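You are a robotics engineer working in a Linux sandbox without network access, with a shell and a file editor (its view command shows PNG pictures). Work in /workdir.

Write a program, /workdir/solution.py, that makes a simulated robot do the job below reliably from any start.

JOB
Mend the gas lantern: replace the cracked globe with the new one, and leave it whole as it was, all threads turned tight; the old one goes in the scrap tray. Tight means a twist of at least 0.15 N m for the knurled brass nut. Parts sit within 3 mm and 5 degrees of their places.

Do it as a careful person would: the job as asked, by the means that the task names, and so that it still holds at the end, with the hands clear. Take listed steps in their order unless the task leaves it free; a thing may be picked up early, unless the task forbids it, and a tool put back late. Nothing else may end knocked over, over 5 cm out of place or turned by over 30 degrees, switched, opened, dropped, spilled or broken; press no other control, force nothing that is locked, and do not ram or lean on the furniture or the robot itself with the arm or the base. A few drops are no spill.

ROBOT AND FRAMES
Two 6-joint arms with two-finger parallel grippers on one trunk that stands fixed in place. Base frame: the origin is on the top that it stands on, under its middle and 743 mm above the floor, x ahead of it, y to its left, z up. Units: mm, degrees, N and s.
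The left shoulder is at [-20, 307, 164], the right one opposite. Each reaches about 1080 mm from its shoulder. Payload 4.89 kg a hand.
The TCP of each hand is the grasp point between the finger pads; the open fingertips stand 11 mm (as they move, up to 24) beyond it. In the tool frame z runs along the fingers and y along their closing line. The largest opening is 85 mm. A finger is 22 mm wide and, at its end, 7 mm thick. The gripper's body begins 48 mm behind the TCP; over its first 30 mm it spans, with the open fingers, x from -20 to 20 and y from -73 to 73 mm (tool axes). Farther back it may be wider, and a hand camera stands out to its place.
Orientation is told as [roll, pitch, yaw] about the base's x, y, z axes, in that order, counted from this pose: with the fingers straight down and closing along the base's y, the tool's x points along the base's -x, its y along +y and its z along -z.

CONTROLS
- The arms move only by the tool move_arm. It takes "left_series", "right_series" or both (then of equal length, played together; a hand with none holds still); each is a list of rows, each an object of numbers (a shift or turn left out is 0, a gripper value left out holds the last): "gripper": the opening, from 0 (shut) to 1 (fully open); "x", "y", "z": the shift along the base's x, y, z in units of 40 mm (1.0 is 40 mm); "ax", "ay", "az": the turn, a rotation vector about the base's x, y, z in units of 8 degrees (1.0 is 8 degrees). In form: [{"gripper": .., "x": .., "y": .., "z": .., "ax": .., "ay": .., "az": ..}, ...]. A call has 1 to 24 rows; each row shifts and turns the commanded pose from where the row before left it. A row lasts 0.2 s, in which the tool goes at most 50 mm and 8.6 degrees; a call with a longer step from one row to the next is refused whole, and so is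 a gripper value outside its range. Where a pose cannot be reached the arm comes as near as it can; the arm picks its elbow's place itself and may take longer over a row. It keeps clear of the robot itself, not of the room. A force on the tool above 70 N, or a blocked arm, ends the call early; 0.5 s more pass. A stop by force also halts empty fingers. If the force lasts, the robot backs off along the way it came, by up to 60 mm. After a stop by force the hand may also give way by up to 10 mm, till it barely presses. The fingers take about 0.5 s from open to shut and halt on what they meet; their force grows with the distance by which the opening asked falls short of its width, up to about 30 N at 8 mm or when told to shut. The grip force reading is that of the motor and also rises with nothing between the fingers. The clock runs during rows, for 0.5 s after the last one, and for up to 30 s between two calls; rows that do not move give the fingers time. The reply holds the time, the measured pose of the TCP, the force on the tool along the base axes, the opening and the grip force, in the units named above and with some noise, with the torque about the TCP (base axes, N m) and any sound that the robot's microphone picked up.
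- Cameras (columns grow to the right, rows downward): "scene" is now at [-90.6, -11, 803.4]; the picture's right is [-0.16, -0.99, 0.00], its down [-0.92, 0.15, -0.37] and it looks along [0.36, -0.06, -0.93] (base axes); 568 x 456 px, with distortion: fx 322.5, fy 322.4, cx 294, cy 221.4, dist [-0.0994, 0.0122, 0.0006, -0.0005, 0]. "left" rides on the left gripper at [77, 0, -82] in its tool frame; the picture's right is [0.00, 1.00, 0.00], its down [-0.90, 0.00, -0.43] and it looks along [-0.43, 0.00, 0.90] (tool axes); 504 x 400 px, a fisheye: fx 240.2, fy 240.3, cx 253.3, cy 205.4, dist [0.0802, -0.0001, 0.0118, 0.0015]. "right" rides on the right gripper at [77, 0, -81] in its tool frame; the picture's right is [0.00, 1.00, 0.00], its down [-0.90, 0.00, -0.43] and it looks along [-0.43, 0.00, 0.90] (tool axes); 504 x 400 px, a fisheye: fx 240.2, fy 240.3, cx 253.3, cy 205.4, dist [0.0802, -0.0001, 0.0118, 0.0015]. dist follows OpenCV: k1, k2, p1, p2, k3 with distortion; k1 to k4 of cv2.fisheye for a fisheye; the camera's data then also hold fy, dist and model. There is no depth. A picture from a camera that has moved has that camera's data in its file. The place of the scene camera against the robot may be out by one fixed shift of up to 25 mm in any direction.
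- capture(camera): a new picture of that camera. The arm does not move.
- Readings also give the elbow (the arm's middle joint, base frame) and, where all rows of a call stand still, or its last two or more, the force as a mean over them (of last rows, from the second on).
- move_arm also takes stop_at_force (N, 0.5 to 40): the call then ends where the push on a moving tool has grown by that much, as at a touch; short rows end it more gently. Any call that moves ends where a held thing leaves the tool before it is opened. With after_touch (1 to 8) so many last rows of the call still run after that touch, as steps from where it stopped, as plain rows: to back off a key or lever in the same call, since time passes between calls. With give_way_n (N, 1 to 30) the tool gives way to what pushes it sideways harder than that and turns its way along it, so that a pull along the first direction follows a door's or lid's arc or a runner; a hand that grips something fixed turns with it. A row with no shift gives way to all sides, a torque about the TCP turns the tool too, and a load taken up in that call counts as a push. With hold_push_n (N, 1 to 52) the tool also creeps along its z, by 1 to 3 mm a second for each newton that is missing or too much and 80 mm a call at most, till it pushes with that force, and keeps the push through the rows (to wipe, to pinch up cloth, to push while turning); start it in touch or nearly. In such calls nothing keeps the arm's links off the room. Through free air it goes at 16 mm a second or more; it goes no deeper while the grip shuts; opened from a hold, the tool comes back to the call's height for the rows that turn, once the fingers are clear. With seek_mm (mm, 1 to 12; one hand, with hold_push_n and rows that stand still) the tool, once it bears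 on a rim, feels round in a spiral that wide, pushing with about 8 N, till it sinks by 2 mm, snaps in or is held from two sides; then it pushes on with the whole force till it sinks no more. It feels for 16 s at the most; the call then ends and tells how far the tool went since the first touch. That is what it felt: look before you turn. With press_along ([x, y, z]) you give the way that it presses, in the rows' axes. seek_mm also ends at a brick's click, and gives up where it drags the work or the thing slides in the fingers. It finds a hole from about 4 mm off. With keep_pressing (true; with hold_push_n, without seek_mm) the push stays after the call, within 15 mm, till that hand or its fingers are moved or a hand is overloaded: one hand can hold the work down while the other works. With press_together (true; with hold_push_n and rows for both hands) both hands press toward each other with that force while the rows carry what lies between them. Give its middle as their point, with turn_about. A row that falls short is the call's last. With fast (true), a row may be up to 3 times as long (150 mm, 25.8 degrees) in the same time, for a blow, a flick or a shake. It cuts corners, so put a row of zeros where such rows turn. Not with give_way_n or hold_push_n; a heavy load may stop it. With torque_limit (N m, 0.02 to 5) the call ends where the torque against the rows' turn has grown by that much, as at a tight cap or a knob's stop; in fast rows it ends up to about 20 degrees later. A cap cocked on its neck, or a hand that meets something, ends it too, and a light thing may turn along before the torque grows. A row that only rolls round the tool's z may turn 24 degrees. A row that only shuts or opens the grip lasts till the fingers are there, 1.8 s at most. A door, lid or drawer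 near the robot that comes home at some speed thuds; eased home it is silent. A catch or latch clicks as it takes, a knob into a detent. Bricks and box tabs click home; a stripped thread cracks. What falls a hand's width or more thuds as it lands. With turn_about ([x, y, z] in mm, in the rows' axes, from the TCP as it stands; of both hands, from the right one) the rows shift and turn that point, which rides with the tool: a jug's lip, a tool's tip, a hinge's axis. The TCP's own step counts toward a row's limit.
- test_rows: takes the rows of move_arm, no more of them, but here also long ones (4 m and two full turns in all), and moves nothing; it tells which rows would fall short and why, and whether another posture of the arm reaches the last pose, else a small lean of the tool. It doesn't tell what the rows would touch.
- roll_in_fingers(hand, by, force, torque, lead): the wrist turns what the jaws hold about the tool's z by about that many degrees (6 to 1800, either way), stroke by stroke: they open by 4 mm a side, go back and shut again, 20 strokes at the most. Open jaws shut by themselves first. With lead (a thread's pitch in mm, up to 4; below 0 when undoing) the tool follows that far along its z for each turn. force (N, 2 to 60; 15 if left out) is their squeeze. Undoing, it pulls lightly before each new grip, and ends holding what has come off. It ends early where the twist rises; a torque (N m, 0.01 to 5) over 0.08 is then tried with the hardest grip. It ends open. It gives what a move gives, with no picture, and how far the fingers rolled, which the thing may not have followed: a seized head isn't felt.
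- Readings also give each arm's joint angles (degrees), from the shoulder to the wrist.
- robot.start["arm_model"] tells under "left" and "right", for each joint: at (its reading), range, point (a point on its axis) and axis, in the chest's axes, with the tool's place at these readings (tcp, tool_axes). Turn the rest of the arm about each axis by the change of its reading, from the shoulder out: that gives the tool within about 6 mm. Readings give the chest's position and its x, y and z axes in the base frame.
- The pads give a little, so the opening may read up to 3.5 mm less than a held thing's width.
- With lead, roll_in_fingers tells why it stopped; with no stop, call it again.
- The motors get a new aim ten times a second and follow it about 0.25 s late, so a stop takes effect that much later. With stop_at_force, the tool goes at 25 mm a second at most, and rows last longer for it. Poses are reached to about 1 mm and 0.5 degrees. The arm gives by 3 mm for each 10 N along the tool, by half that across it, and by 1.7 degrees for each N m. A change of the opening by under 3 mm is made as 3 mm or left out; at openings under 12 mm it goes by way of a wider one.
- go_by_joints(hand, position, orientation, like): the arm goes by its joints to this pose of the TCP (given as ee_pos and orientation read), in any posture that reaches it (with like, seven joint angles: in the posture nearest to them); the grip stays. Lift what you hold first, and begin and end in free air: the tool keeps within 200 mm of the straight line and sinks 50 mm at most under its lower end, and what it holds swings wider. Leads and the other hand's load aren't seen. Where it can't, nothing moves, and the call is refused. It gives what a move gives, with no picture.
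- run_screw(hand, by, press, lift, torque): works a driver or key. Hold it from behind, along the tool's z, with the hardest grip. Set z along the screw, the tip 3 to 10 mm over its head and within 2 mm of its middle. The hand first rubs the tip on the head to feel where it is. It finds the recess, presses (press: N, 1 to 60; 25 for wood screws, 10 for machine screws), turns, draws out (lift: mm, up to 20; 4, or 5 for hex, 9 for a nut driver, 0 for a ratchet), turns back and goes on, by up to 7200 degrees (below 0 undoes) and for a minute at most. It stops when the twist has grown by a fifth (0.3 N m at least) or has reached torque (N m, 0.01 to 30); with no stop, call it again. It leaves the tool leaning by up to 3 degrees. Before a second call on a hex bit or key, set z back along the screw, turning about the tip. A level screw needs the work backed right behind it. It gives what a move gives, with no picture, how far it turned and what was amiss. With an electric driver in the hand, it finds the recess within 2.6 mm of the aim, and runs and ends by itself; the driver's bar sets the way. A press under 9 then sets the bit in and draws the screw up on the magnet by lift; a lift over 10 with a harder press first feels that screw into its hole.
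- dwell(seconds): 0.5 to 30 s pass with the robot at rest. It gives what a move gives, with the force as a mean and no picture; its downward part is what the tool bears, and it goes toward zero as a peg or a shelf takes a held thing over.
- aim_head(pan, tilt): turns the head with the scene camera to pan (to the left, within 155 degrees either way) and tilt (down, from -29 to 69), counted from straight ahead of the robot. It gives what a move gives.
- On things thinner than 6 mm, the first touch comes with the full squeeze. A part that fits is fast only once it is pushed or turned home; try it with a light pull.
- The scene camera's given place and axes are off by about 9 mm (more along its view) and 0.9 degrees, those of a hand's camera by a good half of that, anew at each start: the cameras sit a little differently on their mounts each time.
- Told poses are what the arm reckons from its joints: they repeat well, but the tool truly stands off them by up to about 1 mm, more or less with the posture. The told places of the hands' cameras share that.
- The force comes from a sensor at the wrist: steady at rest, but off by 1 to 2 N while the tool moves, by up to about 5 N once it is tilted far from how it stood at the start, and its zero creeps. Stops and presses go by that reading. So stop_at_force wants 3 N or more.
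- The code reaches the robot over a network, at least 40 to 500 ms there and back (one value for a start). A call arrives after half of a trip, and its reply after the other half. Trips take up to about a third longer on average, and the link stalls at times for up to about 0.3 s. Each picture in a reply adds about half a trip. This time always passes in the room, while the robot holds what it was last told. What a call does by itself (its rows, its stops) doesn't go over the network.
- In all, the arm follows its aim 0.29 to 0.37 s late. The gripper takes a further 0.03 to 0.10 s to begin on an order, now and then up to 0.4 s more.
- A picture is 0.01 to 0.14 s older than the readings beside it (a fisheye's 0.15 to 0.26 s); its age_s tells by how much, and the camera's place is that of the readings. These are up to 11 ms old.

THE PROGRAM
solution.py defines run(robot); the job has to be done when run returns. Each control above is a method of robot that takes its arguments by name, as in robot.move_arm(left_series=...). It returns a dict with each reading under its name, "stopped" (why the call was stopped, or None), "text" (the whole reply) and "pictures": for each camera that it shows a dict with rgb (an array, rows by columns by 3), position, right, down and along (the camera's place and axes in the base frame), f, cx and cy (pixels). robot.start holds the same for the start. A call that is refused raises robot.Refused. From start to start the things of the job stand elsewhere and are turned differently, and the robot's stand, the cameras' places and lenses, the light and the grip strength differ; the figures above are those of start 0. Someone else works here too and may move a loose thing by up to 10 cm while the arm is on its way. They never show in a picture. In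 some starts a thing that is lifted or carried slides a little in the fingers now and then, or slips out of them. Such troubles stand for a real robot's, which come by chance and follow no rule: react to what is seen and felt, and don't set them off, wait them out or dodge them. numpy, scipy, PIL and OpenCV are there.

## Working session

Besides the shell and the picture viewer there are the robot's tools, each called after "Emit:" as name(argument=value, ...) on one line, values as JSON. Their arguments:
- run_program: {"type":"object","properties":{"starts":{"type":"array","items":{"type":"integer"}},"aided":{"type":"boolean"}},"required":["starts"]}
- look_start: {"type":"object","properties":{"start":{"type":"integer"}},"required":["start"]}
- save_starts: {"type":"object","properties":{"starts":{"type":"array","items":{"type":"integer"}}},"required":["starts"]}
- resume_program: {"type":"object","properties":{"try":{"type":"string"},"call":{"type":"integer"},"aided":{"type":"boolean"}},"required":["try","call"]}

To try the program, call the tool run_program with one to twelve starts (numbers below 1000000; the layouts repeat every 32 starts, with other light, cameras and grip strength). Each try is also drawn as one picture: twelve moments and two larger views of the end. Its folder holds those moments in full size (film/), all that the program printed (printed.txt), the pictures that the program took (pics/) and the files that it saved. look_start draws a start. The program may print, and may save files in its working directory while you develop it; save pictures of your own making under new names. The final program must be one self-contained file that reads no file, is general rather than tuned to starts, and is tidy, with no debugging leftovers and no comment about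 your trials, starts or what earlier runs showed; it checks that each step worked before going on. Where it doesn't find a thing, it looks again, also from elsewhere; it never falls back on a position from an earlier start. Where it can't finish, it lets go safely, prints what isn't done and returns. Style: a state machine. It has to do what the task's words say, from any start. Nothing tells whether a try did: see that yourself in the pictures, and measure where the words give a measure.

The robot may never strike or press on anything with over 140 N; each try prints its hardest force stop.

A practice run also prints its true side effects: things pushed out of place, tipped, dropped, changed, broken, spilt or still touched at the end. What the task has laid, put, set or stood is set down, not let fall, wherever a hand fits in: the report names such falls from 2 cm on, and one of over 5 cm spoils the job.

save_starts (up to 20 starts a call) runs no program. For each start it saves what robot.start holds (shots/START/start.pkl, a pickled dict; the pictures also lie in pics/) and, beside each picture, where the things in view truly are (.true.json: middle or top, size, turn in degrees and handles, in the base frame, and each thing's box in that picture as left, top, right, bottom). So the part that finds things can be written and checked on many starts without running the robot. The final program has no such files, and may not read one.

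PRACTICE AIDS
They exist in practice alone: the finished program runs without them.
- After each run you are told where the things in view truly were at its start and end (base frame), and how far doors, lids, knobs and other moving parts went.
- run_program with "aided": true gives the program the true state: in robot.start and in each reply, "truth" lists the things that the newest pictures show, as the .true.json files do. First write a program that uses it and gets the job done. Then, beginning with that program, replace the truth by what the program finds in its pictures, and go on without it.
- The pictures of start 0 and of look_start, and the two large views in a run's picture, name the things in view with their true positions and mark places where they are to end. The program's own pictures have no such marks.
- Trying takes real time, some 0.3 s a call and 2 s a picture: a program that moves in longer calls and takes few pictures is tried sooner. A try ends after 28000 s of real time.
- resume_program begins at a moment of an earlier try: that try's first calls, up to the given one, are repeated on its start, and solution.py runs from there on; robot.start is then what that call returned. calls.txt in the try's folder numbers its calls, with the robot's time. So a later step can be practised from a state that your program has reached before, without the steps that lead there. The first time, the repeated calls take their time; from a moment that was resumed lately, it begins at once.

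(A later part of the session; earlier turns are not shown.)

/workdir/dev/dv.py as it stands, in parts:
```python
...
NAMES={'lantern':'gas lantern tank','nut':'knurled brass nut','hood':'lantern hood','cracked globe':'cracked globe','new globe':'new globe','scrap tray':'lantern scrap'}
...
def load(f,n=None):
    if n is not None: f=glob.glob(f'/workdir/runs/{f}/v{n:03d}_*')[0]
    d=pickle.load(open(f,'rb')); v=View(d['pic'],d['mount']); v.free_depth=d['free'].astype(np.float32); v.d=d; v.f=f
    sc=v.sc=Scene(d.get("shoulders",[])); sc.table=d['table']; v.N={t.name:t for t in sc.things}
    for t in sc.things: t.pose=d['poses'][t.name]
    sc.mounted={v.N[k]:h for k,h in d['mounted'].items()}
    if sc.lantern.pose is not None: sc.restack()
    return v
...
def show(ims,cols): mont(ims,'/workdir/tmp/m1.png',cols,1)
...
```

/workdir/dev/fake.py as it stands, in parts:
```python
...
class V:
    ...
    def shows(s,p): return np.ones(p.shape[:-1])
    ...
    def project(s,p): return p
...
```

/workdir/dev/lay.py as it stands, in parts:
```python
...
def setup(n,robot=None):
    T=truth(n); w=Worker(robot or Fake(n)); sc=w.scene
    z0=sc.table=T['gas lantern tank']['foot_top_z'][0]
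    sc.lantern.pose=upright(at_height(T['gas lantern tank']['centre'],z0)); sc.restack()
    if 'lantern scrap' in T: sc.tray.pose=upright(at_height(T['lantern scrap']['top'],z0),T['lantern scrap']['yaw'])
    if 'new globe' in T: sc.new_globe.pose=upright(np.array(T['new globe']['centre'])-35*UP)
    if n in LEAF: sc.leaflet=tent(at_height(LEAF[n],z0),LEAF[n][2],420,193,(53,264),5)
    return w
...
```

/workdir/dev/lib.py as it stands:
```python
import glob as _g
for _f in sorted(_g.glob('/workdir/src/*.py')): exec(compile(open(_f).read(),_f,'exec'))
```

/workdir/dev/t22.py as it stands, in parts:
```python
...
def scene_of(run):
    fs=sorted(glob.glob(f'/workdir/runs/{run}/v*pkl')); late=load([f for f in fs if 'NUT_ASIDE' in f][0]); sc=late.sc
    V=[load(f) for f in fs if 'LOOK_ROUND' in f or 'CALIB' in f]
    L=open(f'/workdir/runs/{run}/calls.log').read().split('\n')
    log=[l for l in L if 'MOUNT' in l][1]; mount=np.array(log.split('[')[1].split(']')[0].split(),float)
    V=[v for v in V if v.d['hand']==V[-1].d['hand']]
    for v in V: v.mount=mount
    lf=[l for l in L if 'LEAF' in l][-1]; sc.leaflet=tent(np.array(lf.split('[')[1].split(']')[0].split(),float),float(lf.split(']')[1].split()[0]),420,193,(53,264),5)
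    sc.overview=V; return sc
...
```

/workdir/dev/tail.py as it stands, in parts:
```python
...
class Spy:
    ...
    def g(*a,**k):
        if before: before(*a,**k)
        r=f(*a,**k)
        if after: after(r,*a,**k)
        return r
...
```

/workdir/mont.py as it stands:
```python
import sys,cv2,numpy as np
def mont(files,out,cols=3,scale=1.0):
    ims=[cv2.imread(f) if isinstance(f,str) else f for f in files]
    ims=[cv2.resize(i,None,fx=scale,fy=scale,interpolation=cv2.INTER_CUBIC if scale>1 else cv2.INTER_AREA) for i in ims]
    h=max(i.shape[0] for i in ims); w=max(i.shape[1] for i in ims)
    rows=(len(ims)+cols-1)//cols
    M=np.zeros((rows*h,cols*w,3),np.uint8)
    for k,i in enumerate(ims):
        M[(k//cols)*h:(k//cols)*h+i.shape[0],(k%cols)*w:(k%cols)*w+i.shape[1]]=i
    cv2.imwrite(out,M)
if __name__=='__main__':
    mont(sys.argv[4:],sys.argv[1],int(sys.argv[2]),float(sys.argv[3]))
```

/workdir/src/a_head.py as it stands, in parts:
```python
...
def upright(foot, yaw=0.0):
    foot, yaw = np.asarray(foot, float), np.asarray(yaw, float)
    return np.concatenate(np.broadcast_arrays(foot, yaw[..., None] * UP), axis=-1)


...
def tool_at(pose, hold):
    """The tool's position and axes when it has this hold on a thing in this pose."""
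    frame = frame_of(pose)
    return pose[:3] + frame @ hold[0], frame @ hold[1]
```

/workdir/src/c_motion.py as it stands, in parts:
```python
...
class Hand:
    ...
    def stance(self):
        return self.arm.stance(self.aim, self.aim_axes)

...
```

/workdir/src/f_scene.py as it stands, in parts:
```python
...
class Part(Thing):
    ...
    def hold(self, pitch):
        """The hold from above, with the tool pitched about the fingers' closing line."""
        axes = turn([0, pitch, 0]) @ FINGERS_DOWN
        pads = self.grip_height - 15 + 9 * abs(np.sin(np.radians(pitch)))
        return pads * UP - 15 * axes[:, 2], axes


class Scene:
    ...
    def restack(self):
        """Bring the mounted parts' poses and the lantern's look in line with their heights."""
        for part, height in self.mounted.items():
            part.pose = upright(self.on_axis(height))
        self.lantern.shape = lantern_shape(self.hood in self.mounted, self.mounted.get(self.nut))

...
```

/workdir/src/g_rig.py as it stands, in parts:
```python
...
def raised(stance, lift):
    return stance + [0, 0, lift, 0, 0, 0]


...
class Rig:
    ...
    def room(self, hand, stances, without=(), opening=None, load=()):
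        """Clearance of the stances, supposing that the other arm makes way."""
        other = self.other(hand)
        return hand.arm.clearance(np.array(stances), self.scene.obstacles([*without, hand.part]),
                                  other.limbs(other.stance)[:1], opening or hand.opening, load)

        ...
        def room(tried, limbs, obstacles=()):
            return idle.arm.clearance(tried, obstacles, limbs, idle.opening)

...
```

View /workdir/runs/020_start114/film.png

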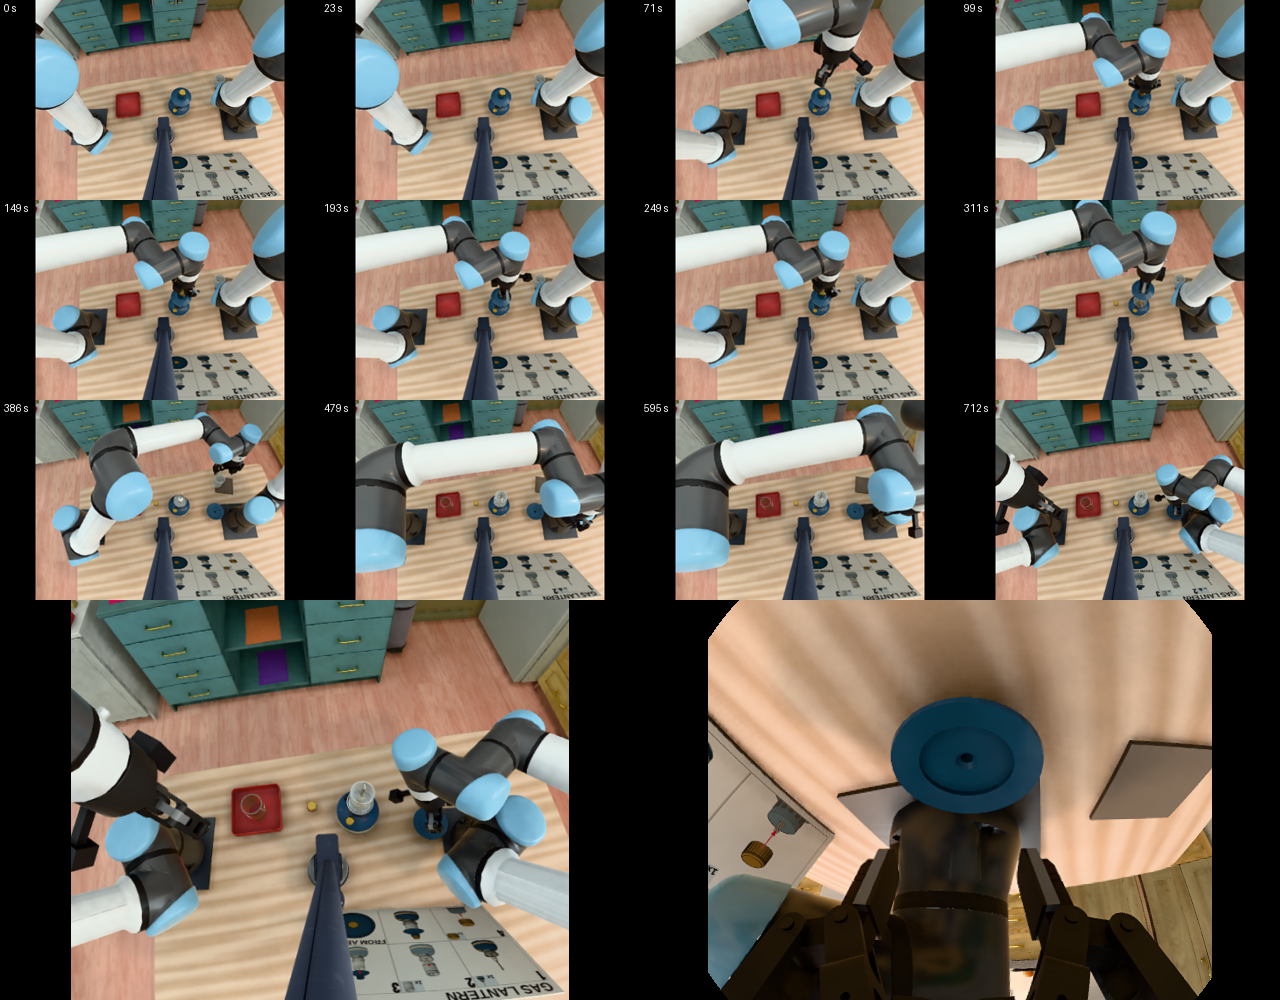

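```bash
cd /workdir && cat dev/seg; dev/seg 020_start114 146 170 260
```

```text
#!/bin/bash
# seg RUN from to [width]
awk -v a=$2 -v b=$3 '{n=($1=="#")?$2:$1} n>=a && n<=b' /workdir/runs/$1/calls.log | grep -vE "dwell.*\[\] \[\]|capture.*None \[\]|r130|every row is in|TRAVEL.*True" | sed -E 's/stop_at_force=/F/; s/\(left hand\)|\(right hand\)|stopped in row|press_along=\[0, 0, -1\]|FIT [A-Z_]+ //g' | /workdir/dev/lg ${4:-170}
146  left 305.0 154.0 -87.1 200.9 -0.1 -0.1 -105.6 -0.6 -1.3 1.3 0.19 -0.11 0.0 36.5  
# 148 hood r3 v1 0.35 -0.1 -0.4 -0.4 tilt 0.2 0
149  left 309.1 154.3 -87.1 210.4 -0.2 -0.1 -105.7 -0.2 -0.7 -1.5 0.11 -0.02 -0.01 36.5 (lanhood 154 -87 185 145.0 0) 
150  left 310.8 153.9 -87.0 284.9 -0.2 -0.1 -105.7 -0.4 -0.4 -1.4 0.08 -0.07 -0.01 36.5 (lanhood 154 -87 260 145.0 0) 
151 dwell seconds=0.5 312.0 (lanhood 154 -87 259 145.0 0) 
# 152 hood r3 v1 0.46 -0.1 -0.3 0.4 tilt 0.2 0
154  right 318.5 -24.4 -623.4 680.7 0.1 0.0 14.9 0.4 0.2 -0.5 0.01 0.06 -0.02 85.1  
# 154 SLIP right True -112.5  220.   680.   165.     0.     0. 
156  left 320.5 157.4 -204.9 284.7 0.1 -0.1 -128.5 -0.2 0.1 -0.5 0.0 -0.02 -0.01 22.1 (lanhood 120 -286 20 -16.0 165) heard: thud  5 : the held thing left the tool; the commanded pose is now the measured one
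# 156 STATE RECOVER 320.5
157 dwell seconds=0.5 321.8 (lanhood 110 -286 17 -23.0 177) 
158  left 323.4 157.4 -204.9 284.6 0.1 -0.1 -128.3 -0.4 0.3 -0.6 -0.02 -0.06 -0.01 60.0  
159  left 324.5 157.4 -204.9 284.6 0.1 -0.1 -128.3 -0.1 0.4 0.0 -0.02 -0.01 -0.01 60.0  
160  left 325.8 157.3 -204.9 284.6 0.1 -0.1 -128.3 -0.3 0.3 -0.1 -0.02 -0.03 -0.01 85.1  
162  left 327.8 157.6 -205.0 285.4 0.1 -0.1 -98.8 -0.2 -0.7 -0.2 0.12 -0.02 0.0 85.1  
# 164 hood r12 v1 0.04 58.4 101.8 -4.0 tilt 2.6 177
# 164 STATE HOOD_ASIDE 329.1
# 164 STATE SCRAP_GLOBE 329.1
165  left 332.8 157.6 -205.0 285.3 0.1 -0.1 -98.8 -0.4 -0.6 -0.2 0.1 -0.06 0.0 81.9  
167  left 334.7 154.3 -87.4 311.7 -0.1 -0.1 -120.0 -0.8 -0.8 -0.7 0.13 -0.13 -0.01 81.9  
# 169 lantern r12 v1 0.33 0.0 -0.3 -0.1 tilt 0.0 0
170  left 338.6 154.1 -87.5 311.7 -0.1 0.0 -120.0 -0.9 -1.0 -0.7 0.16 -0.15 -0.01 81.9  
```

```bash
cd /workdir && grep -E "branut|STATE|left the tool" runs/020_start97/calls.log | awk '{n=($1=="#")?$2:$1} n>125' | sed -E 's/move_arm (left|right)_series//; s/\[[^]]*\] \[[^]]*\] \[[^]]*\] [0-9.]+ \[/[/; s/\(.(lan|gas|new|cra)[^)]*\)//g' | cut -c1-170 | head -70
```

```text
# 130 STATE UNSCREW 249.2
143  270.5 [149.6, -10.0, 237.2] [('branut', [150, -11, 218], -66.0, 0)] []
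146  274.0 [149.6, -10.4, 247.9] [('branut', [150, -11, 229], -66.0, 0)] []
147  275.2 [149.6, -10.1, 279.5] [('branut', [150, -11, 261], -66.0, 0)] []
# 149 STATE NUT_ASIDE 276.2
151  279.7 [194.1, -154.2, 153.4] [('branut', [140, -197, 13], -23.0, 89)] ['heard: thud', 'stopped in row 10 (left hand): the held thing left the tool; the commanded pos
# 151 STATE RECOVER 279.7
# 159 STATE NUT_ASIDE 287.3
# 159 STATE HOOD_ASIDE 287.3
# 189 STATE SCRAP_GLOBE 332.4
# 218 STATE FIT_GLOBE 377.1
# 249 STATE FIT_HOOD 424.8
# 266 STATE RECOVER 446.8
268  448.4 [39.2, -218.9, 99.0] [] ['stopped in row 1 (left hand): the held thing left the tool; the commanded pose is now the measured one']
# 275 STATE FIT_HOOD 454.7
# 280 STATE RECOVER 459.9
# 282 STATE FIT_HOOD 462.7
# 314 STATE FIT_NUT 504.2
# 323 STATE RECOVER 518.3
# 330 STATE FIT_NUT 525.6
# 337 STATE RECOVER 536.4
# 339 STATE FIT_NUT 538.8
# 346 STATE RECOVER 548.2
# 348 STATE FIT_NUT 550.7
387  601.6 [153.8, -194.4, 33.5] [('branut', [145, -197, 13], -29.0, 87)] []
390  605.0 [153.6, -194.4, 42.6] [('branut', [145, -197, 22], -29.0, 87)] []
391  606.2 [154.0, -194.8, 76.9] [('branut', [145, -197, 56], -29.0, 87)] []
392 dwell seconds=0.5 607.3 [('branut', [145, -197, 57], -29.0, 87)] []
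395  611.7 [150.4, -21.2, 284.6] [('branut', [149, -14, 263], 111.0, 101)] []
398  615.7 [150.4, -20.3, 284.0] [('branut', [149, -13, 263], 111.0, 101)] []
399  stop_at_force=5.0 618.6 [150.8, -20.3, 249.2] [('branut', [149, -14, 228], 111.0, 100)] ["stopped in row 10 (right hand): the force on the tool changed by as much as
403  stop_at_force=5.0 623.1 [151.2, -20.5, 249.1] [('branut', [150, -14, 228], 111.0, 100)] ["stopped in row 1 (right hand): the force on the tool changed by as much as 
# 409 STATE RECOVER 628.6
411  631.1 [150.2, -20.8, 285.2] [('branut', [149, -14, 264], 111.0, 100)] []
# 411 STATE FIT_NUT 631.1
413  632.2 [148.2, -26.1, 290.5] [('branut', [147, -19, 269], 111.0, 100)] []
417  stop_at_force=5.0 639.0 [148.1, -26.4, 251.3] [('branut', [147, -20, 230], 111.0, 100)] []
418  stop_at_force=5.0 640.5 [147.8, -26.7, 247.4] [('branut', [146, -20, 226], 111.0, 100)] ["stopped in row 5 (right hand): the force on the tool changed by as much as 
421  643.4 [147.9, -26.6, 247.5] [, , ('branut', [72, -116, 13], -164.0, 90)] ['heard: thud']
422  644.8 [148.0, -26.7, 290.4] [('branut', [71, -116, 13], -168.0, 89)] []
# 436 STATE RECOVER 659.3
# 438 STATE FIT_NUT 664.8
# 449 STATE RECOVER 681.6
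# 451 STATE FIT_NUT 684.5
# 456 STATE RECOVER 689.7
# 458 STATE FIT_NUT 692.2
# 465 STATE GIVE_UP 701.4
```

```bash
cd /workdir && dev/seg 020_start99 270 312 200 | cut -c1-200 | head -40
```

```text
# 270 nut r3 v1 0.42 0.2 -0.7 -0.4 tilt 0.3 0
272  left 502.4 94.1 -198.6 171.3 0.1 -0.1 -176.4 0.2 0.0 -0.5 -0.04 0.02 0.0 14.5 (branut 63 -237 9 32.0 89)  5 : the held thing left the tool; the commanded pose is now the measured one
# 272 STATE RECOVER 502.4
273 dwell seconds=0.5 503.6 (branut 64 -237 9 32.0 88) 
274  left 505.2 94.2 -198.7 171.1 -0.1 0.0 -176.4 0.0 -0.2 -0.3 -0.03 0.0 0.0 52.4  
275  left 506.3 94.2 -198.7 171.1 -0.1 0.0 -176.4 0.1 0.1 -0.6 -0.06 0.01 0.0 52.4  
276  left 507.6 94.1 -198.7 171.1 -0.1 0.0 -176.4 0.1 0.2 -0.3 -0.08 0.01 0.0 85.1  
278  left 510.3 93.4 -198.7 285.8 0.4 0.2 135.6 0.1 -0.2 -0.2 0.0 0.0 -0.04 85.1  
# 280 nut r12 v1 0.05 22.7 32.8 0.3 tilt 8.2 88
# 280 STATE FIT_NUT 511.7
281  left 513.8 93.4 -198.6 285.4 0.3 0.1 135.6 0.3 -0.4 -0.1 0.03 0.04 -0.03 52.4  
283  left 517.5 69.1 -238.5 83.8 -8.4 1.1 -106.4 0.5 0.2 0.0 -0.07 0.07 0.0 52.4  
# 285 nut r12 v1 0.27 2.3 2.3 -0.7 tilt 13.1 88
286  left 520.6 65.0 -239.6 83.7 -1.1 -0.7 -105.2 0.6 0.5 -0.4 -0.09 0.1 0.01 52.4  
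287  left F5.0 524.8 64.8 -239.1 19.0 -1.1 -0.6 -105.2 0.3 0.1 -0.1 -0.03 0.03 0.01 52.4  
# 289 nut r12 v1 0.37 1.1 -2.1 -0.3 tilt 17.8 88
290  left 527.9 62.8 -237.1 19.2 -1.1 -0.7 -105.2 0.3 -0.2 -0.2 0.01 0.03 0.01 52.4  
291  left 529.1 62.8 -237.1 19.4 -1.0 -1.2 -105.2 0.5 -0.8 0.0 0.03 0.08 0.02 29.9 (branut 62 -237 9 34.0 89) 
# 293 nut r3 v1 0.30 5.0 -0.3 -4.2 tilt 27.1 89
294  left 533.0 62.6 -236.7 29.3 -1.0 -1.1 -105.2 0.5 -0.1 -1.3 -0.03 0.07 0.0 29.9 (branut 62 -237 19 34.0 89) 
295  left 534.5 62.7 -236.8 84.1 -1.1 -0.8 -105.2 0.0 0.0 -1.0 -0.02 0.03 -0.01 29.9 (branut 62 -237 73 34.0 89) 
296 dwell seconds=0.5 535.7 (branut 61 -237 73 35.0 89) 
# 297 nut r3 v1 0.34 4.4 2.7 4.1 tilt 36.2 89
299  left 540.1 210.3 -43.9 261.4 -9.1 34.7 -107.2 0.3 -0.5 -1.0 0.09 0.03 0.07 29.9 (branut 210 -37 253 45.0 61) 
300 dwell seconds=0.5 541.4 (branut 210 -38 253 45.0 61) 
# 301 nut r3 v1 0.33 2.7 0.2 6.5 tilt 5.2 61
302  left 542.9 210.0 -44.5 261.0 -5.8 30.3 -105.4 0.2 -0.2 -0.6 0.04 0.01 0.05 29.9 (branut 210 -39 252 44.0 66) 
303  left F5.0 545.8 210.1 -44.3 228.6 -5.8 30.4 -105.5 0.8 -0.5 0.6 0.0 0.07 0.11 17.9 (branut 212 -31 223 78.0 85) " 11 : TOUCH"
# 303 STATE RECOVER 545.8
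305  left 548.7 210.1 -44.2 228.6 -5.9 30.4 -105.5 0.6 0.1 0.1 -0.01 0.07 0.09 52.4 (lanhood 213 -39 176 83.0 0) (branut 397 135 -100 93.0 58) heard: thud
306  left 549.9 209.9 -44.1 261.5 -5.8 30.3 -105.5 0.4 0.0 -0.2 0.01 0.02 0.06 52.4 (branut 486 746 -731 105.0 92) heard: thud thud
307  left 551.1 209.9 -44.1 261.4 -5.8 30.4 -105.5 0.3 -0.2 -0.3 0.04 0.02 0.06 85.1 (branut 467 824 -731 101.0 88) 
309  left 553.4 213.2 -37.5 285.8 0.4 0.1 -145.5 0.1 -0.4 -0.1 0.03 0.0 -0.02 85.1  
# 311 nut r12 v1 0.00 -266.0 -873.8 735.2 tilt 0.0 88
# 311 nut r2 v1 0.09 -253.2 -858.1 944.2 tilt 0.0 88
```

```bash
cd /workdir && ls -d runs/*/calls.log | wc -l; for f in runs/*/calls.log; do grep -H "left the tool" $f | sed -E 's/runs\///; s/\/calls.log//; s/move_arm (left|right)_series//; s/\] \[[^]]*\] \[[^]]*\] \[[^]]*\] /] /; s/stopped in row//; s/the held thing.*//' | cut -c1-170; done; grep -l "slipped\|left the tool" runs/*/printed.txt | wc -l; grep -h "has moved\|no longer" runs/*/printed.txt | sort | uniq -c
```

```text
71
011_start12:92  165.8 [161.6, 38.5, 243.0] 0.0 [('craglobe', [161, 38, 126], 91.0, 0)] [' 8 (right hand): 
016_start21:107  260.0 [188.9, -42.3, 242.8] 14.3 [('branut', [189, -42, 211], -154.0, 0)] [' 7 (right hand): 
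016_start21:239  518.3 [201.4, -265.1, 125.7] 44.0 [('newglobe', [197, -258, 35], 95.0, 0)] [' 3 (right hand): 
016_start25:227  449.8 [19.9, -200.8, 100.4] 22.1 [('lanhood', [23, -200, 20], 75.0, 0)] [' 3 (left hand): 
017_start4:181  379.6 [147.5, -58.5, 262.1] 44.3 [('craglobe', [148, -57, 129], 138.0, 0)] [' 5 (left hand): 
019_start30:183  368.6 [211.6, -107.9, 253.3] 44.4 [('craglobe', [211, -107, 124], 155.0, 0)] [' 5 (left hand): 
020_start114:156  320.5 [157.4, -204.9, 284.7] 22.1 [('lanhood', [120, -286, 20], -16.0, 165)] ['heard: thud', ' 5 (left hand): 
020_start127:209  355.2 [177.9, 113.6, 277.1] 44.4 [('craglobe', [179, 112, 128], 134.0, 0)] [' 6 (left hand): 
020_start97:122  241.4 [150.4, -10.2, 274.1] 14.0 [('branut', [150, -11, 216], -66.0, 0)] [' 2 (left hand): 
020_start97:151  279.7 [194.1, -154.2, 153.4] 14.4 [('branut', [140, -197, 13], -23.0, 89)] ['heard: thud', ' 10 (left hand): 
020_start97:268  448.4 [39.2, -218.9, 99.0] 22.4 [] [' 1 (left hand): 
020_start99:272  502.4 [94.1, -198.6, 171.3] 14.5 [('branut', [63, -237, 9], 32.0, 89)] [' 5 (left hand): 
7
      2 Setback in trying to fit the new globe: the lantern is no longer in its place.
      1 Setback in trying to fit the new globe: the new globe has moved.
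      1 Setback in trying to put the cracked globe in the scrap tray: the cracked globe is no longer in its place.
      3 Setback in trying to put the hood back: the hood has moved.
      6 Setback in trying to put the hood back: the hood is no longer in its place.
      5 Setback in trying to put the nut back: the nut has moved.
      4 Setback in trying to put the nut back: the nut is no longer in its place.
```

```bash
cd /workdir && grep -E "branut" runs/020_start77/calls.log | tail -3 | cut -c1-250; dev/seg 020_start121 283 296 250
```

```text
134 move_arm right_series stop_at_force=5.0 252.6 [59.6, -140.0, 32.1] [-0.6, -0.2, 144.9] [-0.1, -0.1, 0.3] [0.02, -0.01, 0.02] 27.5 [('branut', [60, -140, 13], 144.0, 0)] []
135 move_arm right_series stop_at_force=5.0 254.4 [59.3, -140.2, 24.4] [-0.5, -0.2, 144.9] [0.7, -0.1, 1.1] [-0.01, 0.1, 0.03] 27.5 [('branut', [60, -140, 5], 144.0, 0)] ["stopped in row 6 (right hand): the force on the tool changed by as much as was
260 move_arm right_series stop_at_force=5.0 438.2 [59.3, -140.5, 25.5] [0.1, 0.0, 149.1] [0.0, 0.2, 1.0] [-0.03, 0.02, 0.02] 52.5 [('branut', [103, -51, 5], 140.0, 0)] []
283  right 543.0 145.1 -87.2 290.2 -0.3 -0.2 178.7 0.4 0.0 0.3 0.01 0.04 0.0 52.0  
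285  right 546.8 163.1 -222.5 85.1 10.4 -2.8 118.7 0.5 1.0 0.0 -0.12 0.04 0.05 52.0  
# 287 nut r12 v1 0.48 -0.3 -0.7 0.5 tilt 1.3 0
288  right 550.2 159.4 -221.6 85.0 0.0 0.0 119.0 -0.4 0.2 0.4 -0.02 -0.08 0.01 52.0  
289  right F5.0 553.0 159.4 -221.8 57.6 0.1 0.0 119.0 -1.0 0.0 0.1 0.01 -0.15 0.03 52.0  "right : row 9 (row 9: the arm would meet the robots body; short by 4.0 mm and 0.0 degrees)"
# 291 nut r12 v1 0.38 -0.3 -1.1 1.3 tilt 0.8 0
292  right 556.2 159.4 -221.8 57.6 0.1 0.0 119.0 -1.0 0.1 0.2 0.0 -0.15 0.03 52.0  "right : row 1 (row 1: the arm would meet the robots body; short by 15.0 mm and 0.0 degrees)"
# 292 STATE RECOVER 556.2
294  right 558.9 159.3 -222.0 84.5 0.0 0.0 119.0 -0.7 0.3 -0.6 -0.05 -0.1 -0.01 52.0  
# 294 STATE FIT_NUT 558.9
295  left 560.3 88.2 201.7 560.5 0.1 0.0 117.4 0.3 -1.0 -0.4 0.16 0.03 0.01 52.4  
```

```bash
cd /workdir/dev
cat > t33.py <<'E'
from dv import *
ims=[]
for run,name,lo,hi in (('020_start97','nut',152,392),('020_start99','nut',273,298)):
    for f in sorted(glob.glob(f'/workdir/runs/{run}/v*pkl')):
        n=int(os.path.basename(f)[1:4])
        if not lo<n<hi or not('NUT' in f): continue
        v=load(f); t=v.d['truth'][NAMES[name]]; c=np.array(t['centre'],float)
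        if not v.shows(c[None])[0]: continue
        d=np.linalg.norm(c-v.place); px=v.project(c[None])[0]; r=int(240*26/d)
        im=cv2.getRectSubPix(v.raw[...,::-1].copy(),(2*r,2*r),tuple(map(float,px))); im=cv2.resize(im,(200,200),interpolation=cv2.INTER_CUBIC)
        cv2.putText(im,f'{run[9:]} {n} d{d:.0f}',(3,14),0,0.45,(0,255,255),1); ims.append(im)
show(ims,7); print(len(ims))
E
python t33.py
```

```text
20
```

View /workdir/tmp/m1.png

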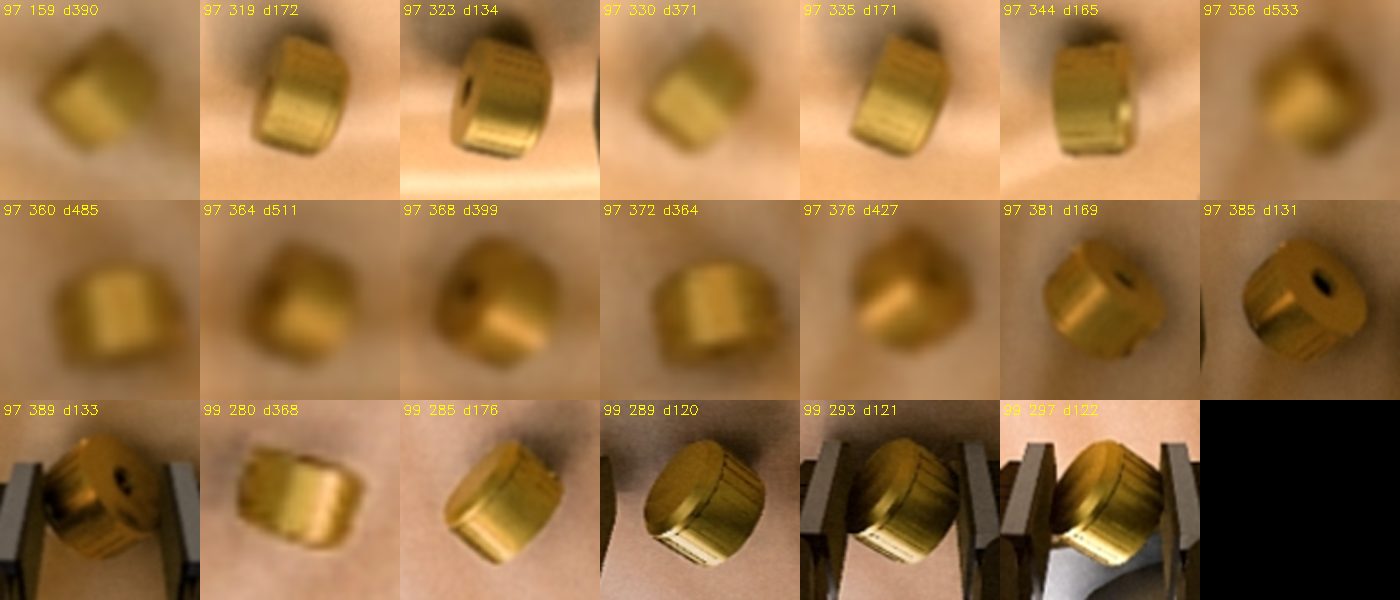

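```bash
cd /workdir/dev && cat > t34.py <<'E'
from lay import *
w=setup(13); rig=w.rig; sc=w.scene; g=sc.nut; sc.mounted.pop(g); sc.restack()
print(rig.hands[0].arm.limits.T)
g.pose=upright([103,-51,sc.table])
spins=np.arange(-180,180,15)
for op in (52,42):
  for h in rig.hands:
    o=[]
    for pitch in (0,15,-15,30,-30,45,-45,60,-60):
        st=np.array([h.arm.stance(*tool_at(g.pose,tool_at(upright(np.zeros(3),s),g.hold(pitch)))) for s in spins])
        rooms=np.array([rig.room(h,raised(st,k*55),[g,sc.new_globe],op) for k in(0,.5,1)]).min(0)
        o.append(int(rooms[np.abs(st[:,3])<170].max()))
    print(op,h.name,o)
E
OMP_NUM_THREADS=1 python t34.py
```

```text
[[-170.  -95.    2.  -66. -170. -175.]
 [ 170.  112.  164.  273.  170.  175.]]
52 left [-13, -10, -10, -5, -5, -11, -2, -8, -1]
52 right [-2, -14, -10, -9, -9, -16, -16, -14, -33]
42 left [-13, -8, -8, -2, -2, -8, 0, -7, 2]
42 right [-2, -15, -8, -7, -7, -14, -14, -12, -31]
```

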